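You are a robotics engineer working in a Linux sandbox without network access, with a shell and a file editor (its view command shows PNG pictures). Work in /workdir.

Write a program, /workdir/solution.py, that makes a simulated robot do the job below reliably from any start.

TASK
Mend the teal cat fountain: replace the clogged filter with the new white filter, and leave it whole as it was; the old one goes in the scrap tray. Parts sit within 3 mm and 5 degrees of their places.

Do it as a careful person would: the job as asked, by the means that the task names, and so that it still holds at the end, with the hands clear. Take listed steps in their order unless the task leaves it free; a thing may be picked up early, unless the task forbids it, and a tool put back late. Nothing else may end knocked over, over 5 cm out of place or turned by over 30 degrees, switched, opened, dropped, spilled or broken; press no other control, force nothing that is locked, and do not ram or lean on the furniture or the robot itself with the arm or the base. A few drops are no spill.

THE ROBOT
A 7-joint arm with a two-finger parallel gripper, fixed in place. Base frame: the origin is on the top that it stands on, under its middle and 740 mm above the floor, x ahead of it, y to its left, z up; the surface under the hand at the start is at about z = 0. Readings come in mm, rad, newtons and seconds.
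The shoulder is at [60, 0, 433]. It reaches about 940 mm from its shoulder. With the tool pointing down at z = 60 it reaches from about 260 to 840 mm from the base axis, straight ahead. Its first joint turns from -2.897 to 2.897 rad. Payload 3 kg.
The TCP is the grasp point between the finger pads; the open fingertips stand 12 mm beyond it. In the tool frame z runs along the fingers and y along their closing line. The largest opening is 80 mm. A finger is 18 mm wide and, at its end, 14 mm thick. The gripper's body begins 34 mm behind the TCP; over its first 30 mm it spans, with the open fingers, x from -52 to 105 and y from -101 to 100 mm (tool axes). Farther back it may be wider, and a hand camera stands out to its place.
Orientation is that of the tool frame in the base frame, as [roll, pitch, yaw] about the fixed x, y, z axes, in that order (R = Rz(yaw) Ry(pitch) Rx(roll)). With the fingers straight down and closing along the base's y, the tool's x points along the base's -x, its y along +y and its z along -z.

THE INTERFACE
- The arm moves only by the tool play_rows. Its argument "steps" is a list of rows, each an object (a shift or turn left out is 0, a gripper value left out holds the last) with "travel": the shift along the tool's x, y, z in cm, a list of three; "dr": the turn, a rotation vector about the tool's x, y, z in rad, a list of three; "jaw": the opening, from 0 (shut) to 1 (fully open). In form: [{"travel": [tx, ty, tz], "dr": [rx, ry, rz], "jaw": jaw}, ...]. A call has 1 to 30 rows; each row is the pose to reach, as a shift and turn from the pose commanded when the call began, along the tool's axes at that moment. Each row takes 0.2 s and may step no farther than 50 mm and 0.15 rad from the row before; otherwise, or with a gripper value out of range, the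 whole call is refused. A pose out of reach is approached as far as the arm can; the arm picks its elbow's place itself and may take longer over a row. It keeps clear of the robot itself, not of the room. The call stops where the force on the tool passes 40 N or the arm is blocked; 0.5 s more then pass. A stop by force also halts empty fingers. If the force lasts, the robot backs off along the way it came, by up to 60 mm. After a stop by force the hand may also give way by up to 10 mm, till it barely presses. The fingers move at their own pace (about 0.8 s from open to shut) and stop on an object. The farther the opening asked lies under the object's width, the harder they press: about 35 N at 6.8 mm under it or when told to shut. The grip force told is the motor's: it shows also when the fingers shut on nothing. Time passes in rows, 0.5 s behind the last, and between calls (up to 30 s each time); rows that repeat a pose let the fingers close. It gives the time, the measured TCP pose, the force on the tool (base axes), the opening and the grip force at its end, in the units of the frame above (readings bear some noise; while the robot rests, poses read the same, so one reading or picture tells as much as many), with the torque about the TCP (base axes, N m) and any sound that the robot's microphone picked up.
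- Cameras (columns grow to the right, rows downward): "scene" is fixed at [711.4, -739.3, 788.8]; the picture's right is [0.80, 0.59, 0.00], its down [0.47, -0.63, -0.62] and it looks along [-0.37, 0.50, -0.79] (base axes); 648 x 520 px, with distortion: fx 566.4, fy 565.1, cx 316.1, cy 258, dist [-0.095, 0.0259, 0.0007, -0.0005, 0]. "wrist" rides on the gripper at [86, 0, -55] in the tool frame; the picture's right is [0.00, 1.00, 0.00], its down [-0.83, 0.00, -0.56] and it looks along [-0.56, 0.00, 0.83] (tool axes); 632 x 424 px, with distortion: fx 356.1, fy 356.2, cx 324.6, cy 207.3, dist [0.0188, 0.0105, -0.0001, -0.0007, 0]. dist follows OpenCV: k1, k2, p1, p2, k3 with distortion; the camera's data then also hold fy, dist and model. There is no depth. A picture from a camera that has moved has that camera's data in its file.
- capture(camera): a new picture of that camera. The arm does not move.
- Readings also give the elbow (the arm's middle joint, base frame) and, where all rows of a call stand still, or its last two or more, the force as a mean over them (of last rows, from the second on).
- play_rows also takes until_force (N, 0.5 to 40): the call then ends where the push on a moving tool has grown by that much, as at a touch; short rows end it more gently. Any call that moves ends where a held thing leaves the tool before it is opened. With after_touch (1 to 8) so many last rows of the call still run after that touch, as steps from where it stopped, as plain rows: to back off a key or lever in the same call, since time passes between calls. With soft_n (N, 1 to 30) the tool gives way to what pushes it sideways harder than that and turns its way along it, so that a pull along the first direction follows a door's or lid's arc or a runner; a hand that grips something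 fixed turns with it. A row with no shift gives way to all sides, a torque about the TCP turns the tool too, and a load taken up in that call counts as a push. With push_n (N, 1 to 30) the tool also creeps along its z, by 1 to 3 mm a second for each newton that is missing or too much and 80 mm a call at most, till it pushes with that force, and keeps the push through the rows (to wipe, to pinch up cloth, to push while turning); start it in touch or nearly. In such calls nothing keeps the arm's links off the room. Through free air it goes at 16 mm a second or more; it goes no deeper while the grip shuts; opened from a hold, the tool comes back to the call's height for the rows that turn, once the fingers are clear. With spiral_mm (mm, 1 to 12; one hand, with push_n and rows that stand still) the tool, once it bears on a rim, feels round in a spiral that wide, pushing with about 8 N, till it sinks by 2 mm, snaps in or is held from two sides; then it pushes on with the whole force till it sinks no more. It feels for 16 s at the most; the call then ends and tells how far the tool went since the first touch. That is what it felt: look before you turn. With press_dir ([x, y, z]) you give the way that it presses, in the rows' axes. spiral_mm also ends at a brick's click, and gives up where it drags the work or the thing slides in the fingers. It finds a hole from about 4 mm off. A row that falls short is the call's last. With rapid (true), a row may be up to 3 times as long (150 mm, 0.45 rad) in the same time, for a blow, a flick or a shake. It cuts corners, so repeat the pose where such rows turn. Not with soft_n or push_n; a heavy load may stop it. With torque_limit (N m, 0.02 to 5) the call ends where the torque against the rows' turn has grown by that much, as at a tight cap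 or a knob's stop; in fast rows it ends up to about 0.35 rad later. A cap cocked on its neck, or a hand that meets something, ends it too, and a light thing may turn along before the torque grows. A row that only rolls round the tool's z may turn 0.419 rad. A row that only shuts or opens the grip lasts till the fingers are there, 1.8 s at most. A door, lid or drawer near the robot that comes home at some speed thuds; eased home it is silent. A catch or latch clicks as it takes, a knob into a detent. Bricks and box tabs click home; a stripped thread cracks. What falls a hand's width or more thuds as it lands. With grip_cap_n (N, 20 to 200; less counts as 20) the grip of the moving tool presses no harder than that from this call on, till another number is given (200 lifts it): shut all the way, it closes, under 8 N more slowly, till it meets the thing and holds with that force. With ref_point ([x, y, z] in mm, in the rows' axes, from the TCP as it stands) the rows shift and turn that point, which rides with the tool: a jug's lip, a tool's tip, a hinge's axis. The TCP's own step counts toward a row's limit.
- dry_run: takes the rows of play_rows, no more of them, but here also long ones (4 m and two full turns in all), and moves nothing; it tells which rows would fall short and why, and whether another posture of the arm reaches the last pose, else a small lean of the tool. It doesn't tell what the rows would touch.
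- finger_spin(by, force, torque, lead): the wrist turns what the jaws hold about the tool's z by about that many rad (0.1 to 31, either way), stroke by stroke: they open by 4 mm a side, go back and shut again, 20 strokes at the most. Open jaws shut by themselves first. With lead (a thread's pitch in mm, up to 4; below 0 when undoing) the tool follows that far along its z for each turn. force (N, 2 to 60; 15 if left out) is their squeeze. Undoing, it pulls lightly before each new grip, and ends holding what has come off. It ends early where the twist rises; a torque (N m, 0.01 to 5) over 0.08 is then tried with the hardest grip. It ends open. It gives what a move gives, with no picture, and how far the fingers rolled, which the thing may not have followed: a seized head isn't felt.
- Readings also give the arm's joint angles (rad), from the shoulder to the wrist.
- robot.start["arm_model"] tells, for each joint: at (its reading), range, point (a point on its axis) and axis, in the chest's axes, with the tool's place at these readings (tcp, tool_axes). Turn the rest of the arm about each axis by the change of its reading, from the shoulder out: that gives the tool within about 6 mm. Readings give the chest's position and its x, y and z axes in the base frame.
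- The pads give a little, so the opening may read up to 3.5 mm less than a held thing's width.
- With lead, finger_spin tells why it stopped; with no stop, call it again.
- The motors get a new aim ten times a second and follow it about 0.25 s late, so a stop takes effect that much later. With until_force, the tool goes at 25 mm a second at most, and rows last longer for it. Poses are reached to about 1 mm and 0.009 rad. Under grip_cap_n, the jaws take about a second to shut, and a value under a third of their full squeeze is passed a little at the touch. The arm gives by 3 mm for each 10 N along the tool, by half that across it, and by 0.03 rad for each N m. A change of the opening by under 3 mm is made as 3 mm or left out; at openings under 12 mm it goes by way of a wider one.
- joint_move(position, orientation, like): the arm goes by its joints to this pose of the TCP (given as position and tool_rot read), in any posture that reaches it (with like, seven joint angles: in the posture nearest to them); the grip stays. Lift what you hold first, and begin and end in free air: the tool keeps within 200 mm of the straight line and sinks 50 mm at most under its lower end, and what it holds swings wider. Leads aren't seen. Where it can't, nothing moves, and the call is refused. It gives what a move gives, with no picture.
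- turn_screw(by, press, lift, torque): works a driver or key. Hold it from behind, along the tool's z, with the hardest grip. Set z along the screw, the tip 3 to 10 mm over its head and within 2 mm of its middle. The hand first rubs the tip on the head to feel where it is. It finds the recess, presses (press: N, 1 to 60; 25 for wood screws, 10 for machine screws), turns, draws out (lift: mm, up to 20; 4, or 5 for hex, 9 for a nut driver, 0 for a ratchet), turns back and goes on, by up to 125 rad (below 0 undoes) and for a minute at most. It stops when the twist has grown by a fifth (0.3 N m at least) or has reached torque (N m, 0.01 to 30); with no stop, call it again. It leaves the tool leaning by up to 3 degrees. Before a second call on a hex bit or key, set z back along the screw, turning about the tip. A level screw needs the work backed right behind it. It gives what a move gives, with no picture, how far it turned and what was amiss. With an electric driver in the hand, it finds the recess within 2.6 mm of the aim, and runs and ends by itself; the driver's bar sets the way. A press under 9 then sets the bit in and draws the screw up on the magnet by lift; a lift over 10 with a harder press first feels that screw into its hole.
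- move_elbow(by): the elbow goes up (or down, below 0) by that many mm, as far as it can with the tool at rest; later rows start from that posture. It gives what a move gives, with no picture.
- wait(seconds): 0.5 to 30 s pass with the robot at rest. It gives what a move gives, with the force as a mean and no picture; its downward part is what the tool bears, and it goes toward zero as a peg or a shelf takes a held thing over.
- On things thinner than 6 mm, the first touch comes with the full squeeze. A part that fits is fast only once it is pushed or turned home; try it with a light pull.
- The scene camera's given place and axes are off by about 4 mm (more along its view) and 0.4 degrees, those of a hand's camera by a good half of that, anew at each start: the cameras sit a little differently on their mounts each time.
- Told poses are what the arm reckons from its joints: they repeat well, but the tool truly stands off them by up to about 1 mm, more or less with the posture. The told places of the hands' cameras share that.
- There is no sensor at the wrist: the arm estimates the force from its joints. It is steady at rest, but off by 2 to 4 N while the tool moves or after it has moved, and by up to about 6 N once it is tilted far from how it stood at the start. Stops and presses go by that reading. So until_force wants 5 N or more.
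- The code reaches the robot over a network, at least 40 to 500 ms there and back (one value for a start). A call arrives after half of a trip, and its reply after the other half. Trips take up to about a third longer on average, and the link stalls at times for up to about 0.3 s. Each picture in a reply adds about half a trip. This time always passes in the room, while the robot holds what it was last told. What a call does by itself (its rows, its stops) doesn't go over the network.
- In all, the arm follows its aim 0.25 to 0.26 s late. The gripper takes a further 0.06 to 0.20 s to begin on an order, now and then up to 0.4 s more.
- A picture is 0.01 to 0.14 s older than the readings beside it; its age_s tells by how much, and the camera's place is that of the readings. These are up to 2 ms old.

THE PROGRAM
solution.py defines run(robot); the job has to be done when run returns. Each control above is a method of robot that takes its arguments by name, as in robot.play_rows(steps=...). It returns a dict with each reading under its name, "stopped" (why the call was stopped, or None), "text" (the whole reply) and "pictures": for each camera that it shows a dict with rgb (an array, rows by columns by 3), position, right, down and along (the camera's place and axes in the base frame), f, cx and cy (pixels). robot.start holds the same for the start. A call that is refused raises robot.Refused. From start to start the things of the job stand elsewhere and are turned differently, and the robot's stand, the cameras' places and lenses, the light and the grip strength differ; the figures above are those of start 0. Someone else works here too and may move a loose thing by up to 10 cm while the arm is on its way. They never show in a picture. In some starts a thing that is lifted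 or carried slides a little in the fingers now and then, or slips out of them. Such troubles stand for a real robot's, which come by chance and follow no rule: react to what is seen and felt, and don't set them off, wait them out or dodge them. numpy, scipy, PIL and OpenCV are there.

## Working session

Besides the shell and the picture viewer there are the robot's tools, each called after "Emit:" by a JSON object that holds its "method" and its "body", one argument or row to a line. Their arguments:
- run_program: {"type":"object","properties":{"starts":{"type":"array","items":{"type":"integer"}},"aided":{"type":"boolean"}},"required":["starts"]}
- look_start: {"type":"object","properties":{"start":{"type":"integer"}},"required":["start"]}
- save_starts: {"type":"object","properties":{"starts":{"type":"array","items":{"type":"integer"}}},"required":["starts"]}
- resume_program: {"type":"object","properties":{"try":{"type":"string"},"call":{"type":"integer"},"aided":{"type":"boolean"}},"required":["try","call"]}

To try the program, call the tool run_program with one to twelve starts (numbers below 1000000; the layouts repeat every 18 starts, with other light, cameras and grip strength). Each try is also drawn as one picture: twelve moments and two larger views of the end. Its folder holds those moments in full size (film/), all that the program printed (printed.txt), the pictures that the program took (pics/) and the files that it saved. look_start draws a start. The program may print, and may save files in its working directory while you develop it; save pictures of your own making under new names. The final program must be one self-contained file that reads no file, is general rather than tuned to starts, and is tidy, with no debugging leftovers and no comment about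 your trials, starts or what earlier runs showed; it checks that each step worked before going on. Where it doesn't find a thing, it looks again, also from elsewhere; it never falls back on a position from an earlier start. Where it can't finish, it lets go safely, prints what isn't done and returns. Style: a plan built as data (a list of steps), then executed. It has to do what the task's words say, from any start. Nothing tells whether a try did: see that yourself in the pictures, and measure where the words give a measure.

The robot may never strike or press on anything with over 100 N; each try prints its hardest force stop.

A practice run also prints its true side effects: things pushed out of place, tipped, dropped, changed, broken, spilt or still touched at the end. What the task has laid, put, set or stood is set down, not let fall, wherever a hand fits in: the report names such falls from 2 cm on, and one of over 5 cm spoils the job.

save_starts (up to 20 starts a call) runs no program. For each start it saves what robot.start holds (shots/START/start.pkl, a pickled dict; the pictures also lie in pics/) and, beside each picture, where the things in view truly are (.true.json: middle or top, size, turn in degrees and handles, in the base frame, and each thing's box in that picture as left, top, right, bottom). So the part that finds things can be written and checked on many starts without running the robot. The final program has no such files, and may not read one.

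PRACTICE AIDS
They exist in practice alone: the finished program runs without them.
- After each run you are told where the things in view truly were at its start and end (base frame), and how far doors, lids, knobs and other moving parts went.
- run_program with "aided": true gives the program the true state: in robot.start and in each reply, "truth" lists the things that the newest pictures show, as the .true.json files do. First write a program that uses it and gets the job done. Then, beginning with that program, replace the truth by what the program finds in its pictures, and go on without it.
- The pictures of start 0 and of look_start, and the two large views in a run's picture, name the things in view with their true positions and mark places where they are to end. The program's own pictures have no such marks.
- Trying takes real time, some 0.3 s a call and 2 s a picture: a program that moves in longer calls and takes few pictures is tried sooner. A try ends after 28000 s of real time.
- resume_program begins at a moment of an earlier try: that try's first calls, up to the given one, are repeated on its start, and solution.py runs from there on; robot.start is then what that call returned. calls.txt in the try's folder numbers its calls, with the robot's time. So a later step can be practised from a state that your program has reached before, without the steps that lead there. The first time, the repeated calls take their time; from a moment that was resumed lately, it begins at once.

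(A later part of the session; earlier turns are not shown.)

```bash
cd /workdir; cat src/c_arm.py src/d_bench.py
```

```text
# ---------------------------------------------------------------- arm

Pose = namedtuple("Pose", "position axes")
FULL_OPEN = 80.0


def pointing(yaw, lean=0.0):
    """Tool axes with the fingers down and the camera looking along yaw, the fingers leaned that way."""
    c, s = np.cos(yaw), np.sin(yaw)
    return np.array([[-c, -s, 0], [-s, c, 0], [0, 0, -1]]) @ spin([0, -lean, 0])


def heading(axes):
    return np.arctan2(-axes[0, 1], axes[1, 1])


def rotvec(matrix):
    return Rotation.from_matrix(matrix).as_rotvec()


def shifted(pose, by):
    return Pose(pose.position + by, pose.axes)


def backed(pose, by):
    return shifted(pose, -by * pose.axes[:, 2])


def between(start, end, share):
    return Pose(start.position + share * (end.position - start.position),
                spin(share * rotvec(end.axes @ start.axes.T)) @ start.axes)


def eased(length, turn):
    """Shares of a move, one for each row, slow at both ends; the last is repeated."""
    count = int(np.ceil(1.5 * max(length / 42, turn / 0.135, 0.1)))
    shares = np.append(np.arange(1, count + 1) / count, 1)
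    return shares ** 2 * (3 - 2 * shares)


def span(start, end):
    return np.linalg.norm(end.position - start.position), np.linalg.norm(rotvec(end.axes @ start.axes.T))


def line(start, end):
    return [between(start, end, share) for share in eased(*span(start, end))]


def stepped(poses, length, turn):
    """The poses after the first, with more put in so that no step is longer than length and turn."""
    steps = []
    for here, there in zip(poses, poses[1:]):
        count = int(np.ceil(max(*np.divide(span(here, there), (length, turn)), 0.1)))
        steps += [between(here, there, (k + 1) / count) for k in range(count)]
    return steps


def finger_boxes(opening):
    """Boxes round the fingers, as lowest and highest corners in the tool frame."""
    boxes = np.array([[[-9.5, -0.5, 2], [9.5, 17, 12]], [[-9.5, -0.5, -8], [9.5, 20.5, 2]],
                      [[-10.5, 5, -15], [10.5, 23.5, -6]], [[-10.5, 9, -38], [10.5, 27, -15]]]) + [0, opening / 2, 0]
    return np.concatenate([boxes, np.sort(boxes * [1, -1, 1], axis=1)])


def hand_boxes(*openings):
    """Boxes round the gripper's body, its camera, its neck and its fingers at each of the openings."""
    return np.concatenate([[[[-49, -101, -150], [49, 101, -35]], [[49, -50, -150], [96, 50, -47]],
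                            [[96, -50, -150], [106, 50, -58]], [[-70, -70, -220], [70, 70, -150]]],
                           *map(finger_boxes, openings)])


def lowest(boxes, pose):
    """The height of the lowest corner of boxes that ride with the tool."""
    return pose.position[2] + (boxes * pose.axes[2]).min(1).sum(1).min()


def corners(box, pose):
    return pose.position + np.array(list(product(*box.T))) @ pose.axes.T


class Arm:
    """Moves the tool, and keeps count of the commanded pose that the rows start from."""

    FLANGE, WRIST_OFFSET, NEAREST, FOLDED, FARTHEST, GIRTH = 207, 88, 205, 218, 708, 80
    UPPER_ARM, FOREARM, FOREARM_SKEW, ROLLS = 326.6, 392.8, 0.21, (-3.4, 1.85)

    def __init__(self, robot):
        self.robot, self.reading = robot, robot.start
        chest = np.array(self.reading["chest axes"]).T
        self.shoulder = self.reading["chest position"] + chest @ self.reading["arm_model"]["point"][1]
        self.aim, self.heard = self.pose, ""

    def call(self, control, **arguments):
        try:
            self.reading = control(**arguments)
        except self.robot.Refused as refusal:
            raise Trouble(f"a move was refused ({refusal})") from refusal
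        self.heard += str(self.reading.get("heard", ""))

    @property
    def pose(self):
        return Pose(np.array(self.reading["position"], float),
                    Rotation.from_euler("xyz", self.reading["tool_rot"]).as_matrix())

    @property
    def width(self):
        return self.reading["width"]

    @property
    def load(self):
        """The downward force on the tool."""
        return -self.reading["ft_force"][2]

    @property
    def twisted(self):
        """Whether the upper arm or the forearm has rolled far to the side."""
        return abs(self.reading["joint angles"][2]) > 0.9 or abs(self.reading["joint angles"][4]) > 1.2

    @property
    def hooked(self):
        """Whether the forearm, which bulges to the side, passes behind the pole of the robot's stand."""
        elbow, tool = at_height(self.reading["elbow"], 0), at_height(self.pose.position, 0)
        return self.twisted and elbow[1] < POLE[1] < tool[1] and np.cross(unit(tool - elbow), POLE - elbow)[2] < 100

    def polar(self, point):
        offset = point[:2] - self.shoulder[:2]
        return np.linalg.norm(offset), bearing(offset)

    def roll(self, pose):
        """The last joint's angle at this pose, with the arm in an upright plane."""
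        middle = np.mean(self.ROLLS)
        return middle + wrap(self.polar(pose.position)[1] - heading(pose.axes) - middle)

    def wrist(self, pose):
        """The middle of the wrist at this pose, and the direction of its crosswise joint."""
        along = pose.axes[:, 2]
        flange = pose.position - self.FLANGE * along
        left = np.cross(UP, flange - self.shoulder)
        side = unit(left - along * (left @ along))
        return flange - self.WRIST_OFFSET * np.cross(along, side), side

    def bend(self, pose):
        """The angle between the forearm and the tool at this pose."""
        outward, _, up = pose.axes[:, 2] @ spin(UP * self.polar(pose.position)[1])
        offset = self.wrist(pose)[0] - self.shoulder
        distance = np.linalg.norm(offset)
        cosine = (self.FOREARM ** 2 + distance ** 2 - self.UPPER_ARM ** 2) / (2 * self.FOREARM * distance)
        forearm = np.pi - np.arccos(offset[2] / distance) - np.arccos(min(cosine, 1)) - self.FOREARM_SKEW
        return forearm - np.arctan2(outward, -up)

    def wrings(self, pose):
        """Whether the tool leans so far to the side that the forearm has to roll over."""
        sideways = pose.axes[:, 2] @ spin(UP * self.polar(pose.position)[1])[:, 1]
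        return abs(sideways) > np.clip(0.12 + 1.2 * self.bend(pose), 0.12, 0.62)

    def reaches(self, pose):
        """Whether the pose is in easy reach, with room left in the joints of the wrist."""
        return (self.NEAREST < np.linalg.norm(self.wrist(pose)[0] - self.shoulder) < self.FARTHEST
                and self.ROLLS[0] < self.roll(pose) < self.ROLLS[1]
                and self.bend(pose) > -0.4 and not self.wrings(pose))

    def twists(self, poses):
        """Whether the forearm would roll far on this way; it rolls along with a tool that is in line with it."""
        rolls = np.abs(np.diff([self.roll(pose) for pose in poses]))
        along = sum(roll for roll, pose in zip(rolls, poses) if self.bend(pose) < 0.27)
        return along > 0.9 or any(map(self.wrings, poses[1:]))

    def spaced(self, pose):
        """The pose, moved outward if the wrist would come too near the shoulder."""
        offset = self.wrist(pose)[0] - self.shoulder
        lack = np.sqrt(max(self.FOLDED ** 2 - offset[2] ** 2, 0)) - np.linalg.norm(offset[:2])
        return shifted(pose, max(lack, 0) * unit(at_height(offset, 0)))

    def gap(self, pose, boxes, points):
        """The least distance from the points to the forearm, the wrist and boxes that ride with the tool."""
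        local = ((points - pose.position) @ pose.axes).astype(np.float32)[:, None]
        outside = np.maximum(np.maximum(boxes[:, 0] - local, local - boxes[:, 1]), 0)
        wrist, side = self.wrist(pose)
        back = unit(self.shoulder + 100 * UP - wrist)
        links = [wrist + a * side + b * back for a, b in product((-75, 75), (0, 110))]
        links += [wrist + 220 * back, backed(pose, self.FLANGE + 20).position]
        return min(np.sqrt(np.einsum("pbc,pbc->pb", outside, outside).min(initial=np.inf)),
                   cdist(links, points).min(initial=np.inf) - self.GIRTH)

    def round_pose(self, distance, direction, height, roll=0.0, tilt=np.zeros(3)):
        """The pose at that distance and direction from the shoulder; the tilt turns with the direction."""
        turn = spin(UP * direction)
        return Pose(at_height(self.shoulder + distance * turn[:, 0], height), turn @ spin(tilt) @ pointing(-roll))

    def arc(self, start, end):
        """A move round the shoulder that keeps the last joint within its range."""
        def terms(pose):
            distance, direction = self.polar(pose.position)
            tilt = rotvec(pose.axes @ pointing(heading(pose.axes)).T) @ spin(UP * direction)
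            return np.array([distance, direction, pose.position[2], self.roll(pose), *tilt])

        first, change = terms(start), terms(end) - terms(start)
        length = np.linalg.norm(change[:3] * [1, first[0] + max(change[0], 0), 1])
        shares = eased(length, abs(change[1] - change[3]) + np.linalg.norm(change[4:]))
        return [self.round_pose(*now[:4], now[4:]) for now in first + shares[:, None] * change]

    def route(self, goal, height):
        """Up to the height, round to above the goal and down to it."""
        first, last = (Pose(at_height(pose.position, height), pose.axes) for pose in (self.aim, goal))
        up = line(self.aim, first) if height > self.aim.position[2] + 1 else []
        down = line(last, goal) if height > goal.position[2] + 1 else []
        return up + self.arc(first, last) + down

    def follow(self, poses, opening=None, **options):
        """Plays the poses as rows and tells whether the last was reached."""
        poses = stepped([self.aim, *poses], 48, 0.145)
        for first in range(0, len(poses), 22):
            batch, start = poses[first:first + 22], self.aim
            rows = [{"travel": ((pose.position - start.position) @ start.axes / 10).tolist(),
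                     "dr": rotvec(start.axes.T @ pose.axes).tolist()} for pose in batch]
            if opening is not None:
                rows[0]["jaw"] = float(np.clip(opening / FULL_OPEN, 0, 1))
            self.call(self.robot.play_rows, steps=rows, **options)
            stop, (missed, turned) = self.reading["stopped"] or "", span(batch[-1], self.pose)
            if "row's line" in stop and "until_force" in options:
                way = unit(batch[-1].position - [start, *batch][-2].position)
                self.aim = shifted(batch[-1], way * ((self.pose.position - batch[-1].position) @ way))
                return False
            if stop or missed > 4 or turned > 0.04:
                self.aim = self.pose
                return False
            self.aim = between(batch[-1], self.pose, 0.2)
        return True

    def feel(self, start, goal, pace, opening=None, force=6.0):
        """Goes to the start and on toward the goal by so many mm a row, till it touches something."""
        self.follow(stepped([self.aim, start, goal], pace, 0.03), opening, until_force=force)

    def press(self, force):
        """Pushes straight down from a touch with about that force, and eases off."""
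        self.follow([shifted(self.aim, -UP * depth) for depth in (*np.arange(1.5, 22, 1.5), 0)], until_force=force)

    def work_in(self, force):
        """Feels round for the way in, then pushes along the fingers with that force."""
        self.call(self.robot.play_rows, steps=[{}], push_n=force, spiral_mm=3)
        self.aim = self.pose

    def untwist(self, goal):
        """Goes to the goal by the joints, so that the arm's links end in an upright plane."""
        like = np.array([self.polar(goal.position)[1], 0.2, 0, 2.3, 0, 0.8, self.roll(goal)])
        self.call(self.robot.joint_move, position=goal.position.tolist(), like=like.tolist(),
                  orientation=Rotation.from_matrix(goal.axes).as_euler("xyz").tolist())
        self.aim = self.pose

    def grip(self, opening):
        self.follow([self.aim] * 2, opening)

    def look(self, camera, mount):
        return View(self.robot.capture(camera=camera)["pictures"][camera], mount)


# ---------------------------------------------------------------- what stands where

class Bench:
    """What has been seen of the table and the things on it."""

    def __init__(self, shoulder):
        self.fountain, self.loose, self.lost = [], {}, {}
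        self.vacant = {name: [] for name in KINDS}
        self.tray = self.leaflet = None
        self.plan = Plan(shoulder, 900, 6.0)
        self.bare = np.zeros(self.plan.points.shape[:2], bool)

    @property
    def bodies(self):
        return [*self.fountain, *self.loose.values()]

    @property
    def top(self):
        """The height of the fountain as it stands now."""
        return max(body.point(body.height)[2] for body in self.fountain)

    def body(self, name):
        return next((body for body in self.bodies if body.name == name), None)

    def mounted(self, name):
        return any(body.name == name for body in self.fountain)

    def remove(self, name):
        self.fountain = [body for body in self.fountain if body.name != name]
        self.loose.pop(name, None)

    def lose(self, body):
        """Forgets how the part lies, but not where to begin looking for it."""
        self.remove(body.name)
        self.lost[body.name] = body.middle

    def put(self, body):
        """Notes a loose part; one that all but stands on the table is taken to do so."""
        if body.axis[2] < -0.3:
            body = body.toward(UP)
        if body.tilt < 0.1 and abs(body.foot[2]) < 3:
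            body = Body(body.name, at_height(body.middle, 0))
        self.loose[body.name] = body

    def seat(self, name):
        """The part as it would sit in the fountain."""
        return Body(name, at_height(self.body(KINDS[name].guide).foot, KINDS[name].seat))

    def in_tray(self, point):
        offset = (point - at_height(self.tray, 0)) @ spin(UP * self.tray[2])
        return bool(np.all(np.abs(offset[:2]) < np.array(TRAY_SIZE) / 2))

    def in_basin(self, point):
        basin = self.fountain[0]
        return point[2] < basin.height and np.linalg.norm((point - basin.foot)[:2]) < basin.radius

    def take_in(self, view):
        """Leaves the leaflet out of the view, and notes the bare table in it."""
        if self.leaflet is not None:
            view.cover(leaflet_points(self.leaflet, np.array([[-1.08], [1.08]]), np.array([-0.1, 0, 1.05])))
        self.bare |= self.plan.of("table", [view])
        return view

    def clouds(self):
        """Points on each of the things that the hand has to keep clear of."""
        clouds = [body.cloud for body in self.bodies]
        clouds.append(frame_points(PLATE_LOW, PLATE_HIGH))
        if self.tray is not None:
            half = np.array([*TRAY_SIZE, 0]) / 2
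            rim = frame_points(-half, half + UP * TRAY_RIM)
            clouds.append(rim @ spin(UP * self.tray[2]).T + at_height(self.tray, 0))
        if self.leaflet is not None:
            clouds.append(leaflet_points(self.leaflet, np.linspace(-1, 1, 29)[:, None], np.linspace(0, 1, 21)))
            wall = leaflet_points(self.leaflet, np.linspace(-3.5, 3.5, 40), 1.35)
            clouds.append(np.concatenate([wall * [1, 1, 0] + UP * z for z in range(0, 600, 37)]))
        return clouds

    def off_wall(self, point):
        """The point, brought forward to the line of the leaflet's foot if it lies nearer to the wall."""
        if self.leaflet is None:
            return point
        back = spin(UP * self.leaflet[2])[:, 1]
        return point - back * max((point - at_height(self.leaflet, 0)) @ back, 0)

    def around(self, point, radius):
        return np.linalg.norm(self.plan.points - at_height(point, 0), axis=2) < radius

    def bareness(self, point, radius):
        """The share of bare table round the point."""
        return (self.bare & self.around(point, radius)).sum() * self.plan.cell ** 2 / (np.pi * radius ** 2)

    def block(self, point, radius):
        self.bare &= ~self.around(point, radius)

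    def room(self, clouds):
        """For each cell of the plan, how far the bare table reaches around it, with those things on it."""
        bare = cv2.morphologyEx(self.bare.astype(np.uint8), cv2.MORPH_CLOSE, np.ones((3, 3), np.uint8))
        for cloud in clouds:
            cv2.fillConvexPoly(bare, cv2.convexHull(self.plan.cells(cloud)), 0)
        return self.plan.cell * cv2.distanceTransform(bare, cv2.DIST_L2, 5)


def frame_points(low, high):
    """Points round the upper edge of a box."""
    turn = np.array([[low[0], low[1]], [high[0], low[1]], [high[0], high[1]], [low[0], high[1]]])
    edge = np.linspace(turn, np.roll(turn, 1, 0), 20).reshape(-1, 2)
    return np.column_stack([edge, np.full(len(edge), high[2])])
```

```bash
cd /workdir; sed -n 1,340p src/e_job.py
```

```text
# ---------------------------------------------------------------- the job

HOVER = 50      # a part is looked at from this far before the grip
OVER = 25       # a held part passes this far over other things
SPARE = 24      # the fingers stand this much wider than the part that they come for
NUDGE = 70      # a part that the open fingers cannot get round is pushed this far
SEEN = 0.33     # the least agreement that counts as seeing a part
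CLEAR = 0.43    # the same where it is not known just where the part is
SURE = 0.55     # an agreement that ends the search for a better one
ASKEW = 0.06    # a part that is tilted more than this in the fingers is set down and taken anew
LEANS = np.arange(0, np.pi, 0.1)
TURNS = sorted(np.radians(range(-180, 180, 15)), key=abs)


def ways_to_take(body):
    """Cost, yaws, lean, roll round the part's axis and grips of each way to take it.

    The hand leans so as to turn a fallen part toward upright.
    """
    tilt, footward = body.tilt, bearing(-body.axis)
    grips = body.kind.grips[:1] if tilt < 0.5 else body.kind.grips[1:]
    if np.sin(tilt) < 0.12:
        return [(0, None, 0.7 * (tilt > 1), 0, grips)]
    ways = []
    for roll in (0, 0.1, -0.1, 0.2, -0.2, 0.3, -0.3):
        ways += [(200 * abs(roll), [footward], np.clip(tilt - 1.1, min(tilt, 0.4), 0.7), roll, grips),
                 (200 * abs(roll) + 30, [footward + np.pi], -np.clip(tilt - 0.7, min(tilt, 0.4), 1.0), roll, grips)]
    if np.sin(tilt) > 0.95:
        ways.append((200, [footward + np.pi / 2, footward - np.pi / 2], 0, 0, [(body.height / 2, body.height - 1)]))
    return ways


def squared(part):
    """A part in the tool frame as the closing pads leave it: midway between them, and square to them."""
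    axis = unit(part.axis * ([0, 1, 0] if abs(part.axis[1]) > 0.7 else [1, 0, 1]))
    return Body(part.name, part.middle * [1, 0, 1] - axis * part.height / 2, axis).toward([0.2, 0, -1])


class Job:
    """The steps of the plan, and the looking and handling that they are made of."""

    def __init__(self, robot):
        self.arm = Arm(robot)
        self.bench = Bench(self.arm.shoulder)
        self.mount = np.zeros(6)
        self.yaw = heading(self.arm.aim.axes)
        self.held, self.hold_width = None, None
        self.turned, self.hunts = dict.fromkeys(KINDS, 0.0), cycle(range(3))
        self.first_views = [View(robot.start["pictures"][camera]) for camera in ("scene", "wrist")]

    # -------- moving

    def crowding(self, pose, boxes, clouds):
        """A cost for how near the arm comes to things at this pose; infinite where it would touch."""
        if lowest(boxes, pose) < 0:
            return np.inf
        gaps = [self.arm.gap(pose, boxes, cloud) for cloud in clouds]
        return np.inf if min(gaps) < 1 else sum(max(0, 30 - gap) ** 2 for gap in gaps)

    def best_pose(self, name, place, boxes, leans, yaws=None):
        """Of the poses place(yaw, lean), the least leaned and least crowded in reach: its cost, yaw and lean.

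        The yaw that brings the named part back turned as it was at first is liked best.
        """
        clouds = self.bench.clouds()
        liked = -self.turned[name] if self.held else self.yaw + self.turned[name]
        best = (np.inf, None, None)
        for size in leans:
            for yaw, lean in product(yaws or liked + np.array(TURNS), {size, -size}):
                cost = 120 * abs(wrap(yaw - liked))
                if cost < best[0] and self.arm.reaches(place(yaw, lean)):
                    best = min(best, (cost + self.crowding(place(yaw, lean), boxes, clouds), yaw, lean),
                               key=lambda option: option[0])
            if best[0] < np.inf:
                break
        return best

    def move(self, poses, opening=None):
        """Goes through the poses and sees that the hand got there with what it held."""
        poses = [self.arm.spaced(pose) for pose in poses]
        arrived = self.arm.follow(poses, opening)
        if not arrived and not self.arm.reading["stopped"] and span(self.arm.pose, poses[-1])[0] < 20:
            arrived = self.arm.follow(line(self.arm.aim, poses[-1]))
        self.check_grip()
        if not arrived:
            raise Trouble(f"the arm did not get there ({self.arm.reading['stopped'] or 'out of reach'})")

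    def rise(self, by):
        self.move(line(self.arm.aim, shifted(self.arm.aim, UP * by)))

    def travel(self, goal, opening=None):
        """Goes to the pose, as low as it can while well clear of everything."""
        boxes, points = hand_boxes(opening or self.arm.width), np.concatenate(self.bench.clouds())
        if self.held:
            boxes = np.concatenate([boxes, [[self.held.cloud.min(0), self.held.cloud.max(0) + 8 * UP]]])
        least = max(self.arm.aim.position[2], goal.position[2])
        for height in np.arange(least, max(least + 1, 420), 10):
            route = [self.arm.spaced(pose) for pose in self.arm.route(goal, height)]
            level = [pose for pose in route if pose.position[2] > height - 1]
            if not self.arm.twists(level) and all(min(self.arm.gap(pose, boxes, points), lowest(boxes, pose)) > 15
                                                  for pose in level):
                break
        self.move(route, opening)

    def overlook(self, point, height, turn=0.0):
        """A pose in easy reach from which the hand camera looks down on the point."""
        distance, direction = self.arm.polar(self.bench.off_wall(point))
        return self.arm.round_pose(np.clip(distance, 345, 700), direction, height, -turn)

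    def unhook(self):
        """Brings the arm out from behind its stand's pole, by drawing it in and swinging it round."""
        outward = (580, self.arm.polar(self.arm.aim.position)[1], 380)
        for place in (outward, (550, 2.7, 450), (450, 3.1, 450), (140, 3.1, 700), (140, 1.3, 700), (400, 1.3, 400)):
            self.move(self.arm.route(self.arm.round_pose(*place), max(place[2], self.arm.aim.position[2])))

    def straighten(self):
        """Sets a twisted arm straight, high over the table."""
        if self.arm.twisted:
            goal = self.overlook(self.arm.aim.position, 340)
            with suppress(Trouble):
                self.travel(goal)
            with suppress(Trouble):
                self.arm.untwist(goal)

    # -------- looking

    def carried(self):
        """The held part where it is now."""
        pose = self.arm.pose
        return self.held.moved(pose.position, pose.axes)

    def glance(self, camera="wrist"):
        """A new picture, with the fingers and the leaflet left out of it."""
        view = self.arm.look(camera, self.mount * (camera == "wrist"))
        for box in finger_boxes(self.arm.width):
            view.cover(corners(box, self.arm.pose))
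        return self.bench.take_in(view)

    def besides(self, *names):
        """The known bodies that may hide those named."""
        return [body for body in self.bench.bodies if body.name not in names] + ([self.carried()] if self.held else [])

    def spot_fountain(self, view, near, radius):
        """Notes where the fountain stands, if the view shows it within the radius of the place."""
        group = [body.moved(at_height(near - self.bench.fountain[0].foot, 0)) for body in self.bench.fountain]
        others = self.besides(*[body.name for body in group])
        fits = search(view, [group], others, 20)
        if not fits or fits[0].score < SURE:
            fits = best_of(fits + search(view, [group], others, radius), 1)
        if not fits or fits[0].score < SEEN:
            return False
        self.bench.fountain = [old.moved(at_height(new.foot - old.foot, 0))
                               for old, new in zip(self.bench.fountain, fits[0].bodies)]
        return True

    def spot_tray(self, view, near, radius):
        if self.held:
            view.cover(self.carried().cloud)
        tray = find_tray(view, near, radius + 80)
        if tray is not None:
            self.bench.tray = tray
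        return tray is not None

    def fit_part(self, view, guesses, radius, count, spread):
        """The fits of a part that have its colour, best first; weak ones where it was not found are left out."""
        others = self.besides(guesses[0].name)
        fits = search(view, [[guess] for guess in guesses], others, radius, count, spread)
        vacant = self.bench.vacant[guesses[0].name]
        return [fit for fit in fits if fit.score > SEEN and colouring(view, fit.bodies[0], others) > 0.4
                and all(np.linalg.norm(fit.bodies[0].middle - point) > 15 or fit.score > SURE for point in vacant)]

    def spot_standing(self, name, view, near, radius):
        for fit in self.fit_part(view, [Body(name, at_height(near, 0))], radius, 5, STANDING)[:1]:
            if fit.score > SURE and colouring(view, fit.bodies[0], self.besides(name)) > 0.7:
                self.bench.put(fit.bodies[0])
                return True
        return False

    def plausible(self, view, body):
        """Whether a fallen part can lie so; away from the fountain a pale one has to show in full, among much else."""
        if np.linalg.norm((body.middle - self.bench.fountain[0].foot)[:2]) < 150 or self.bench.in_tray(body.middle):
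            return True
        return (self.bench.bareness(body.middle, body.radius + 40) > 0.3
                and (body.tint != "pale" or colouring(view, body, self.besides(body.name)) > 0.7))

    def spot_fallen(self, name, view, near, radius):
        """Looks for the part at rest on the table, then anyhow on or in the fountain."""
        seat, rests = self.bench.seat(name).foot, KINDS[name].rests
        stages = [(resting(name, near, 0, rests), radius)]
        if np.linalg.norm((seat - near)[:2]) < 250:
            floors = [floor for floor in (6.5, 26, 46, 60, 76, 94) if floor < self.bench.top]
            stages += [([Body(name, seat + UP * z) for z in range(0, 40, 4)], 6)]
            stages += [(resting(name, seat, floor, rests), 90) for floor in floors]
            if name == "dish":
                stages += [(leaning_dishes(seat), 6)]
            else:
                stages += [(resting(name, seat, floor, range(12, 170, 13)), 90) for floor in floors]
        fits = []
        for count, (guesses, reach) in enumerate(stages):
            found = self.fit_part(view, guesses, reach, 10, TUMBLED)
            fits = best_of(fits + [fit for fit in found if self.plausible(view, fit.bodies[0])], 1)
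            if fits and fits[0].score > SURE and count:
                break
        if fits and fits[0].score > CLEAR:
            self.bench.put(fits[0].bodies[0])
            return True
        return False

    def hunt(self, what, spot, near):
        """Looks for a thing from three sides of the place, then all over the table, till spot finds it."""
        places = [(near, 230, turn) for turn in np.roll((0, 1.3, -1.3), next(self.hunts))]
        for distance, turn in ((350, 0), (350, -0.7), (620, -0.5), (620, 0), (620, 0.5), (350, 0.7)):
            point = at_height(self.arm.shoulder, 0) + spin(UP * (self.arm.polar(near)[1] + turn))[:, 0] * distance
            if self.bench.bareness(point, 100) > 0.4:
                places.append((point, 330, 0))
        for count, (point, height, turn) in enumerate(places):
            self.travel(self.overlook(point, height, turn), None if self.held else FULL_OPEN)
            if spot(self.glance(), point, 1.2 * height) or (count % 3 == 2 and spot(self.glance("scene"), near, 600)):
                return
        raise Missing(f"the {what} was not found")

    def find_lost(self, name):
        """Looks for a part from where it was last; one that shows nowhere may be under the dish."""
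        try:
            self.hunt(name, partial(self.spot_fallen, name), self.bench.lost[name])
        except Missing as missing:
            if self.bench.fountain[-1].name == "dish":
                raise Buried(name, "dish") from missing
            raise

    def find_fountain(self, view):
        """Finds the fountain anew and tells whether it still stands where it was."""
        before = self.bench.fountain[0].foot
        if self.spot_fountain(view, before, 130):
            return np.linalg.norm(self.bench.fountain[0].foot - before) < 15
        self.hunt("fountain", self.spot_fountain, before)
        return False

    def find_part(self, name, view):
        """Finds the part anew and tells whether it still lies as it did."""
        if self.bench.mounted(name):
            return self.find_fountain(view)
        before = self.bench.body(name)
        standing = not before.tilt and not before.foot[2]
        fits = self.fit_part(view, [before, before.flipped()], 20, 6, STANDING if standing else TUMBLED)
        if fits and fits[0].score > CLEAR:
            self.bench.put(fits[0].bodies[0].toward(before.axis))
        else:
            self.bench.lose(before)
            if not self.spot_fallen(name, view, before.middle, 130):
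                self.bench.vacant[name].append(before.middle)
                self.find_lost(name)
                return False
        after = self.bench.body(name)
        return after.axis @ before.axis > 0.99 and np.linalg.norm(after.middle - before.middle) < 20

    def measure(self, body, view, radius=6):
        """The part's own fit near where it should be, free to tilt a little, or None."""
        fits = search(view, [[body]], self.besides(body.name), radius, 3, (4, 4, 3, 0.05, 0.05, 0.05))
        return fits[0].bodies[0] if fits and fits[0].score > SEEN else None

    def measure_held(self, view):
        """Notes how the part lies in the fingers now."""
        pose = self.arm.pose
        fit = fit_held(view, self.carried(), pose)
        if fit.score > SEEN:
            self.held = fit.bodies[0].moved(-pose.position).moved(turn=pose.axes.T)

    # -------- handling

    def check_grip(self):
        stop = self.arm.reading["stopped"] or ""
        if self.held and (self.arm.width < self.hold_width - 5 or "left the tool" in stop):
            part, self.held = self.carried(), None
            self.turned[part.name] = 0.0
            self.bench.lose(part)
            raise Trouble(f"the {part.name} slipped out of the fingers")

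    def plan_grip(self, body):
        """A way to take the part, if any: a function from it to the tool's pose, its width there, the opening."""
        def place(part, yaw, lean, height, back, slant, roll):
            return backed(Pose(part.point(height), spin(roll * part.axis) @ pointing(yaw, slant + lean)), back)

        options = [(cost + 100 * lean + 8 * rank - body.point(height)[2] + 10 * back + 3 * (SPARE - spare),
                    yaws, lean, partial(place, height=height, back=back, slant=slant, roll=roll), width, spare)
                   for cost, yaws, slant, roll, grips in ways_to_take(body)
                   for rank, (height, width) in enumerate(grips)
                   for lean, back, spare in product(LEANS[:10], (0, 3, 6, 9), (SPARE, 12, 6))]
        for _, yaws, lean, pose_for, width, spare in sorted(options, key=lambda option: option[0]):
            opening = min(width + spare, FULL_OPEN)
            boxes = hand_boxes(opening, width + 6)
            _, yaw, lean = self.best_pose(body.name, partial(pose_for, body), boxes, [lean], yaws)
            if yaw is not None:
                return partial(pose_for, yaw=yaw, lean=lean), width, opening
        return None

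    def plan_nudge(self, body):
        """A way to push the part toward free table with the shut fingers, if any: their pose and the direction."""
        def cost(start, way):
            if not self.arm.reaches(start) or self.crowding(start, boxes, clouds) == np.inf:
                return np.inf
            poses = [shifted(start, way * far) for far in np.linspace(0, NUDGE, 5)]
            return sum(self.crowding(pose, boxes, others) if self.arm.reaches(pose) else np.inf for pose in poses)

        boxes, clouds, ways = hand_boxes(4), self.bench.clouds(), ring(1, 0, 24)
        others = [cloud for cloud in clouds if cloud is not body.cloud]
        column, row = self.bench.plan.cells(body.middle + NUDGE * ways).T
        ways = ways[peaks(ways, self.bench.room(others)[row, column] - body.radius - 15, 0.1, len(ways))]
        for lean, way, height, gap in product((0, 0.3, -0.3, 0.6, -0.6), ways, (20, 26, 30), (15, 26)):
            behind = at_height(body.middle + way * (((body.cloud - body.middle) @ way).min() - gap), height)
            start = min((Pose(behind, pointing(bearing(way) + turn, lean)) for turn in TURNS),
                        key=partial(cost, way=way))
            if cost(start, way) < np.inf:
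                return start, way
        return None

    def nudge(self, body):
        """Pushes a part that the open fingers cannot get round into the open, and finds it again."""
        top, inside = self.bench.fountain[-1].name, self.bench.in_basin(body.middle)
        plan = None if inside else self.plan_nudge(body)
        if plan is None:
            self.bench.lose(body)
            if top == "dish" or (inside and top == "riser pipe"):
                raise Buried(body.name, top)
            raise Trouble(f"the hand cannot get at the {body.name}")
        start, way = plan
        self.travel(backed(start, HOVER), 4)
        self.bench.lose(body.moved(NUDGE * way))
        self.arm.feel(self.arm.aim, start, 4.8)
        self.arm.feel(self.arm.aim, shifted(self.arm.aim, NUDGE * way), 4.8, force=9)
        self.rise(HOVER)
        self.find_lost(body.name)

    def approach(self, name):
        """Brings the open fingers round the part; gives the part as seen just before, and its width there."""
        self.straighten()
        if self.bench.body(name) is None:
            self.find_lost(name)
```

```bash
cd /workdir; sed -n 341,680p src/e_job.py; cat dev/wrap.py; cat dev/x8.py
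```

```text
        for _ in range(6):
            grip = self.plan_grip(self.bench.body(name))
            if grip is None and self.bench.mounted(name):
                raise Trouble(f"the hand cannot get at the {name}")
            if grip is None:
                self.nudge(self.bench.body(name))
                continue
            pose_for, width, opening = grip
            self.travel(backed(pose_for(self.bench.body(name)), HOVER), opening)
            view = self.glance()
            if self.find_part(name, view):
                boxes = hand_boxes(opening, width + 6)
                if self.crowding(pose_for(self.bench.body(name)), boxes, self.bench.clouds()) < np.inf:
                    break
        else:
            raise Trouble(f"the {name} does not stay put")
        body = self.bench.body(name)
        if self.bench.mounted(name):
            body = self.measure(body, view) or body
        pose = pose_for(body)
        for force in (6, 9):
            self.arm.feel(backed(pose, min(HOVER - 4, span(self.arm.aim, pose)[0])), pose, 4.8, opening, force)
            if span(self.arm.pose, pose)[0] < 3:
                return body, width
        self.move(line(self.arm.aim, backed(pose, HOVER)))
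        raise Trouble(f"the fingers met something on their way to the {name}")

    def pick(self, name):
        """Grips the part as it lies and draws it off its seat; a hard grip would jolt the fits of a mounted one."""
        body, width = self.approach(name)
        for opening in (width + 3, width - 2 if self.bench.mounted(name) else 0):
            self.arm.grip(opening)
        if abs(self.arm.width - width) > 4:
            self.let_go(width + SPARE)
            raise Trouble(f"the fingers missed the {name}")
        pose = self.arm.pose
        self.held, self.hold_width = squared(body.moved(-pose.position).moved(turn=pose.axes.T)), self.arm.width
        self.turned[name] -= heading(pose.axes)
        self.bench.remove(name)
        if not self.draw_off():
            self.let_go(width + SPARE)
            self.bench.fountain.append(body)
            raise Trouble(f"the {name} does not come off")

    def draw_off(self):
        """Eases the held part up, grips it hard and tells whether it came free; if not, the hand goes back."""
        base, load = self.arm.aim, self.arm.load
        for heights, opening in ((np.arange(0.25, 3.1, 0.25), None), ((4, 6, 8, 8, 8), 0)):
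            self.arm.follow([shifted(base, UP * z) for z in heights], opening)
            self.check_grip()
        if self.arm.load - load < 7:
            return True
        self.arm.aim = shifted(base, UP * 8)
        self.arm.follow([shifted(base, UP * z) for z in (6, 4, 2, 1, 0, 0)])
        return False

    def take(self, name):
        """Ends holding the part upright; one that has fallen over or turned in the fingers is stood up first."""
        for _ in range(6):
            if not self.held:
                self.pick(name)
            if self.held.tilt > np.pi - ASKEW:
                return
            self.stand()
        raise Trouble(f"the {name} could not be stood up")

    def held_lean(self):
        """The lean of the tool at which the held part is most nearly upright; none if it is held by its ends."""
        return np.arctan2(-self.held.axis[0], -self.held.axis[2]) * (abs(self.held.axis[1]) < 0.7)

    def standing(self, point, yaw, lean):
        """The tool's pose that rests the held part on the point, that far from upright."""
        axes = pointing(yaw, self.held_lean() + lean)
        part = self.held.moved(turn=axes)
        return Pose(point - at_height(part.foot, part.bottom), axes)

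    def hover(self, point, height, leans):
        """Brings the held part to that height over the point, and looks at it and at what is below."""
        boxes = hand_boxes(self.hold_width + 14)
        _, yaw, lean = self.best_pose(self.held.name, partial(self.standing, point), boxes, leans)
        if yaw is None:
            raise Trouble(f"the hand cannot get the {self.held.name} there")
        self.travel(shifted(self.standing(point, yaw, lean), UP * (height - point[2])))
        view = self.glance()
        self.measure_held(view)
        return view, partial(self.standing, yaw=yaw, lean=lean)

    def lower(self, goal):
        """Lowers the held part till it bears on something, and tells how far above the goal that is."""
        for force in (6, 9):
            start = Pose(at_height(goal.position, self.arm.aim.position[2] - 1), goal.axes)
            self.arm.feel(start, shifted(goal, -3 * UP), 2.5, force=force)
            self.check_grip()
            short = self.arm.pose.position[2] - goal.position[2]
            if short < 2:
                break
        return short

    def push_home(self, goal):
        """Lowers the held part to the goal, working it in where it needs that, and tells whether it went home."""
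        def short():
            return self.arm.pose.position[2] - goal.position[2]

        def home():
            return self.arm.heard.endswith("snap") if self.held.name in SNAPS else short() < 2

        self.arm.heard = ""
        self.lower(goal)
        for count, force in enumerate((17, 23, 23, 30) if self.held.name in SNAPS else (10, 10)):
            if not home():
                push = self.arm.work_in if short() > 3 or count > 1 else self.arm.press
                push(force)
                self.check_grip()
        return home()

    def let_go(self, opening=None):
        """Opens the fingers and draws the hand back."""
        if self.held:
            self.turned[self.held.name] += heading(self.arm.pose.axes)
        self.held = None
        self.arm.grip(opening or self.arm.width + 14)
        self.move(line(self.arm.aim, backed(self.arm.aim, HOVER)))

    def free_spot(self):
        """A place on the bare table, near the fountain, where the held part can be set down most nearly upright."""
        room = self.bench.room(self.bench.clouds())[::4, ::4].ravel()
        points = self.bench.plan.points[::4, ::4].reshape(-1, 3)
        reach = np.linalg.norm((points - self.arm.shoulder)[:, :2], axis=1)
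        costs = (0.3 * np.maximum(self.held.radius + 50 + self.held.height - room, 0) ** 2
                 + 0.2 * np.maximum(np.abs(reach - 540) - 150, 0) ** 2
                 + 0.2 * np.maximum(330 - np.linalg.norm(points - POLE, axis=1), 0) ** 2
                 + np.linalg.norm(points - self.bench.fountain[0].foot, axis=1))
        costs[room < self.held.radius + 22] = np.inf
        boxes = hand_boxes(self.hold_width + SPARE)
        for lean in LEANS[LEANS > abs(self.held_lean()) - 1.35]:
            best, least = None, np.inf
            for i in np.argsort(costs)[:100]:
                if costs[i] < least:
                    pose_for = partial(self.standing, points[i])
                    cost = costs[i] + self.best_pose(self.held.name, pose_for, boxes, [lean])[0]
                    best, least = (points[i], cost) if cost < least else (best, least)
            if best is not None:
                return best, lean
        raise Trouble(f"there is no room for the {self.held.name}")

    def stand(self):
        """Sets the held part down on the bare table and sees how it stands."""
        name, (spot, lean) = self.held.name, self.free_spot()
        _, pose_for = self.hover(spot, OVER, [lean])
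        if self.lower(pose_for(spot)) > 5:
            self.bench.block(spot, 60)
            self.rise(HOVER)
            raise Trouble(f"something is in the way of the {name}")
        part = self.carried()
        self.bench.put(Body(name, at_height(part.foot, 0)))
        self.let_go()
        if part.tilt > 0.3:
            self.bench.lose(part)
            self.find_lost(name)
        else:
            self.find_part(name, self.glance())

    def insert(self, name):
        """Lines the part up over its seat, pushes it home and lets go."""
        for _ in range(5):
            self.take(name)
            view, pose_for = self.hover(self.bench.seat(name).foot, self.bench.top + OVER, [0])
            if self.find_fountain(view) and self.held.tilt > np.pi - ASKEW:
                break
        else:
            raise Trouble(f"the {name} could not be lined up")
        seat = self.bench.seat(name)
        if not self.push_home(pose_for(seat.foot)) and self.draw_off():
            self.rise(self.bench.top + OVER - self.carried().foot[2])
            raise Trouble(f"the {name} did not go home")
        self.bench.fountain.append(Body(name, at_height(self.carried().foot, seat.foot[2])))
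        self.let_go()

    def tray_spot(self):
        """The tray's middle, or a little nearer where that is hard to reach."""
        middle = at_height(self.bench.tray, TRAY_FLOOR)
        distance, direction = self.arm.polar(middle)
        return middle - np.clip(distance - 750, 0, 14) * spin(UP * direction)[:, 0]

    # -------- steps

    def survey(self):
        """Finds the leaflet, the bare table and the fountain from afar."""
        self.bench.leaflet = find_leaflet(self.first_views)
        for view in self.first_views:
            self.bench.take_in(view)
        middle = at_height(self.arm.aim.position, 0)
        self.rise(max(320 - self.arm.aim.position[2], 0))
        if self.arm.hooked:
            self.unhook()
        self.straighten()
        self.bench.fountain = [Body(name, middle + UP * KINDS[name].seat) for name in WHOLE]
        if not any(self.spot_fountain(view, middle, 750) for view in self.first_views):
            self.hunt("fountain", self.spot_fountain, middle)

    def calibrate(self):
        """Finds how the hand camera sits on its mount, from three sides of the fountain."""
        basin = self.bench.fountain[0].foot
        self.yaw, views = self.arm.polar(basin)[1], []
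        side = 1.2 if wrap(heading(self.arm.aim.axes) - self.yaw) > 0 else -1.2
        for turn in (side, 0, -side):
            self.travel(self.overlook(basin, 185, turn))
            views.append(self.glance())
        self.spot_fountain(views[1], basin, 130)
        score, mount, fountain = max((calibrate(views, self.bench.fountain, depth) for depth in range(-8, 9, 4)),
                                     key=lambda result: result[0])
        if score < CLEAR:
            self.hunt("fountain", self.spot_fountain, basin)
            raise Trouble("the fountain was not where it had been seen")
        self.mount, self.bench.fountain = mount, fountain

    def find_supplies(self):
        """Finds the tray and the white filter."""
        views, near = [self.glance("scene"), *self.first_views], self.bench.fountain[0].foot
        for what, spot in (("tray", self.spot_tray), ("white filter", partial(self.spot_standing, "white filter"))):
            if not any(spot(view, near, 750) for view in views):
                self.hunt(what, spot, near)

    def set_aside(self, name):
        """Stands the part on the bare table."""
        self.take(name)
        self.stand()

    def scrap(self, name):
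        """Stands the part in the scrap tray."""
        self.take(name)
        for _ in range(4):
            before = self.tray_spot()
            view, pose_for = self.hover(before, 60, LEANS[:7])
            if not self.spot_tray(view, before, 130):
                self.hunt("tray", self.spot_tray, before)
            elif np.linalg.norm(self.tray_spot() - before) < 25:
                break
        else:
            raise Trouble("the tray does not stay put")
        if self.lower(pose_for(self.tray_spot())) > 5:
            self.rise(HOVER)
            raise Trouble("something is in the way in the tray")
        part = Body(name, at_height(self.carried().foot, TRAY_FLOOR))
        self.bench.put(part)
        self.let_go()
        self.find_part(name, self.glance())
        if not self.bench.in_tray(self.bench.body(name).middle):
            raise Trouble(f"the {name} is not in the tray")

    def fit(self, name):
        """Sets the part on its seat in the fountain and sees that it sits right."""
        if not self.bench.mounted(name):
            self.insert(name)
        view = self.glance()
        self.find_fountain(view)
        seat, part = self.bench.seat(name), self.measure(self.bench.body(name), view)
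        in_place = part is not None and np.linalg.norm(part.middle - seat.middle) < 3 and part.tilt < 0.08
        if not in_place or self.arm.heard.endswith("pop"):
            self.bench.lose(seat)
            raise Trouble(f"the {name} does not sit right")
        self.bench.fountain[-1] = Body(name, at_height(part.middle, seat.foot[2]))

    def withdraw(self):
        """Takes the hand clear and sees that the fountain is whole."""
        self.travel(self.overlook(self.bench.fountain[0].foot, 230), FULL_OPEN)
        self.find_fountain(self.glance())

    def give_up(self):
        """Sets down what the hand holds, if need be right where it is, and takes the hand clear."""
        with suppress(Trouble):
            if self.held:
                self.stand()
        with suppress(Trouble):
            if self.held:
                self.lower(shifted(self.arm.aim, -UP * self.carried().bottom))
                self.let_go()
        with suppress(Trouble):
            self.rise(max(230 - self.arm.aim.position[2], 0))


Step = namedtuple("Step", "words action parts")
PLAN = [
    Step("find the fountain", Job.survey, ()),
    Step("calibrate the hand camera", Job.calibrate, ()),
    Step("find the tray and the white filter", Job.find_supplies, ()),
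    Step("take off the spout", Job.set_aside, ("spout",)),
    Step("take off the dish", Job.set_aside, ("dish",)),
    Step("take off the riser pipe", Job.set_aside, ("riser pipe",)),
    Step("take off the pump cover", Job.set_aside, ("pump cover",)),
    Step("put the clogged filter in the scrap tray", Job.scrap, ("clogged filter",)),
    Step("fit the white filter", Job.fit, ("white filter",)),
    Step("fit the pump cover", Job.fit, ("pump cover",)),
    Step("fit the riser pipe", Job.fit, ("riser pipe",)),
    Step("fit the dish", Job.fit, ("dish",)),
    Step("fit the spout", Job.fit, ("spout",)),
    Step("take the hand clear", Job.withdraw, ()),
]
ATTEMPTS = 7


def detour(steps, part, above):
    """The steps, led by those that get a fallen part out from under a mounted one."""
    lead = [Step(f"take off the {above}", Job.set_aside, (above,)),
            Step(f"take out the {part}", Job.set_aside, (part,))]
    rest = [step for step in steps if step[1:] not in [first[1:] for first in lead]]
    refit = Step(f"fit the {above}", Job.fit, (above,))
    return lead + (rest if refit in rest else [refit, *rest])


def carry_out(job, steps):
    """Carries out the steps, each one anew after a trouble, and gives those that are left undone."""
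    troubles = Counter()
    while steps and troubles[steps[0]] < ATTEMPTS:
        step = steps[0]
        try:
            step.action(job, *step.parts)
            steps = steps[1:]
        except Buried as buried:
            troubles[step] += 1
            steps = detour(steps, *buried.args)
        except Trouble as trouble:
            troubles[step] += 1
            print(f"While trying to {step.words}: {trouble}.")
            with suppress(Trouble):
                job.straighten()
    return steps


def run(robot):
    job = Job(robot)
    left = carry_out(job, PLAN)
    if left:
        job.give_up()
        print("Not done: " + "; ".join(step.words for step in left) + ".")
    else:
        print("The fountain is whole with the white filter in it; the clogged one is in the scrap tray.")


# ======== development wrapper (not part of the final program)
import pickle as _pk, time as _tm, traceback as _tb
import builtins as _bi
_tf = open('trace.txt', 'w')
def print(*a, **k):
    _bi.print(*a, file=_tf, flush=True)
    if not str(a[0]).startswith(' '): _bi.print(*[str(x)[-420:] for x in a])
np.set_printoptions(precision=1, suppress=True, linewidth=200)
def _slim(o):
    o = dict(o)
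    if 'pictures' in o: o['pictures'] = {c: {k: v for k, v in p.items() if k != 'rgb'} for c, p in o['pictures'].items()}
    return o
class _Rec:
    def __init__(s, robot):
        s.r, s.start, s.Refused, s.log, s.n = robot, robot.start, robot.Refused, [('start', {}, _slim(robot.start))], 0
    def __getattr__(s, name):
        def call(**kw):
            out = getattr(s.r, name)(**kw); s.n += 1
            s.log.append((name, kw, _slim(out)))
            if name == 'capture': print('  #%d pic %s' % (s.n, kw['camera']))
            elif 'position' in out:
                print('  #%d t%.0f %s n%d %s p %s rot %s q %s F %s w %s %s' % (s.n, out['time'], '' if name == 'play_rows' else name, len(kw.get('steps', [])), {k: v for k, v in kw.items() if k not in ('steps', 'position', 'orientation', 'like')} or '', out['position'], np.round(out['tool_rot'], 2).tolist(), np.array(out['joint angles']), np.array(out['ft_force']), out['width'], (out['stopped'] or '')[:200].replace("the force on the tool changed by as much as was asked; the commanded pose now lies on the row's line, as far along as the tool got", 'touch')), {k: v for k, v in out.items() if k not in s.start and k not in ('truth',) and 'mean' not in k and 'joints allow' not in k and 'stopped in' not in k} or '')
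            return out
        return call
def _trace(cls, name, show):
    f = getattr(cls, name) if cls else globals()[name]
    def g(*a, **k):
        t = _tm.process_time(); out = f(*a, **k)
        print('   ', name, show(a, out), '%.1fs' % (_tm.process_time() - t)); return out
    setattr(cls, name, g) if cls else globals().__setitem__(name, g)
_b = lambda b: '%s %s tilt %.1f head %.0f' % (b.name, b.foot, np.degrees(b.tilt), np.degrees(bearing(b.axis)))
_trace(None, 'search', lambda a, o: 'n%d r%d ' % (len(a[1]), a[3]) + (_b(o[0].bodies[0]) + ' col %.2f ' % colouring(a[0], o[0].bodies[0], a[2]) if o else a[1][0][0].name) + str([round(f.score, 2) for f in o[:3]]))
_trace(None, 'calibrate', lambda a, o: '%.2f %s %s' % (o[0], o[1][:3], np.degrees(o[1][3:]) * 10))
_trace(None, 'find_tray', lambda a, o: o)
_trace(None, 'find_leaflet', lambda a, o: o)
_trace(Job, 'measure_held', lambda a, o: 'HELD %s %s lean %.1f agree %.2f' % (a[0].held.name, a[0].held.foot, np.degrees(a[0].held_lean()), agreement(a[1], [a[0].carried()])))
_trace(Job, 'free_spot', lambda a, o: o)
_trace(Job, 'lower', lambda a, o: 'short %.1f' % o)
_trace(Job, 'plan_grip', lambda a, o: '%s %s' % (_b(a[1]), o and {k: round(float(v), 2) for k, v in o[0].keywords.items()}))
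_trace(Job, 'plan_nudge', lambda a, o: o and (o[0].position, o[0].axes[:, 2], o[1]))
_now = [None, None]
class _Told(Step):
    @property
    def action(self):
        def action(job, *a):
            if _now[1] != self.words: print(' STEP', self.words)
            _now[:] = job, self.words
            return self[1](job, *a)
        return action
PLAN = [_Told(*s) for s in PLAN]
_detour = detour
def detour(*a):
    print('DETOUR', a[1:]); return [_Told(*s) for s in _detour(*a)]
_run = run
def run(robot):
    rec = _Rec(robot)
    try: _run(rec)
    except Exception: print(_tb.format_exc())
    finally:
        _pk.dump(rec.log, open('log.pkl', 'wb'))

# ---- drops: random for some starts, at set offsets for the others
import os as _os
_START = int(_os.getcwd().split('start')[-1]) if 'start' in _os.getcwd() else 0
_CASES = {121: ('take off the riser pipe', 135), 125: ('fit the spout', 115), 128: ('fit the white filter', 125),
 130: ('take off the riser pipe', 112), 131: ('take off the spout', 112), 132: ('fit the riser pipe', 113), 133: ('fit the spout', 113)}
if _START in (129, 251, 256, 275, 258): pass
elif _START in _CASES:
    
    # ---- a part dropped at a set offset from the fountain's axis
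    import os as _os, sys as _sys
    _move = Job.move
    def _dropping(self, poses, opening=None):
        if _case and self.held and _now[1] == _case[0] and _sys._getframe(1).f_code.co_name == 'travel':
            c = self.bench.fountain[0].foot; r = _case[1]
            top = max(p.position[2] for p in poses)
            off = lambda p: np.linalg.norm((p.position - c)[:2])
            if _case[0].startswith('take'):
                d = unit(at_height(poses[-1].position - c, 0))
                up = Pose(at_height(self.arm.aim.position, top), self.arm.aim.axes)
                _move(self, line(self.arm.aim, up) + line(up, shifted(up, d * r)))
            elif off(poses[-1]) < 30:
                d = unit(at_height(poses[0].position - c, 0))
                _move(self, poses); _move(self, line(self.arm.aim, shifted(self.arm.aim, d * r)))
            else:
                return _move(self, poses, opening)
            print('DROP', _case, self.carried().foot, 'fountain', c); _case.clear()
            self.arm.grip(min(80, self.arm.width + 12)); self.arm.follow([self.arm.aim] * 3); self.arm.grip(0)
            self.arm.reading = dict(self.arm.reading, stopped='the held thing left the tool')
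            self.check_grip()
        return _move(self, poses, opening)
    Job.move = _dropping
    _case = []
    _run2 = run
    def run(robot):
        _case[:] = _CASES[int(_os.getcwd().split('start')[-1])]
        _run2(robot)
else:
    
    # ---- artificial drops
    import sys as _sys
    _drops = {}
    _move = Job.move
    def _dropping(self, poses, opening=None):
        words = _now[1]
        if self.held and words in _drops and _sys._getframe(1).f_code.co_name == 'travel':
            share = _drops.pop(words)
            k = max(1, int(share * len(poses)))
            _move(self, poses[:k])
            print('DROP', self.held.name, self.carried().foot, 'fountain', self.bench.fountain[0].foot)
            self.arm.grip(min(80, self.arm.width + 12)); self.arm.follow([self.arm.aim] * 3); self.arm.grip(0)
            self.arm.reading = dict(self.arm.reading, stopped='the held thing left the tool')
            self.check_grip()
        return _move(self, poses, opening)
    Job.move = _dropping
    _run2 = run
    def run(robot):
        rng = np.random.default_rng(int(np.asarray(robot.start['pictures']['scene']['rgb']).sum()))
        steps = [s.words for s in PLAN if s.parts]
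        for i in rng.choice(len(steps), 2, replace=False):
            _drops[steps[i]] = round(float(rng.uniform(0.1, 1.0)), 2)
        print(' DROPS', _drops)
        _run2(robot)
```

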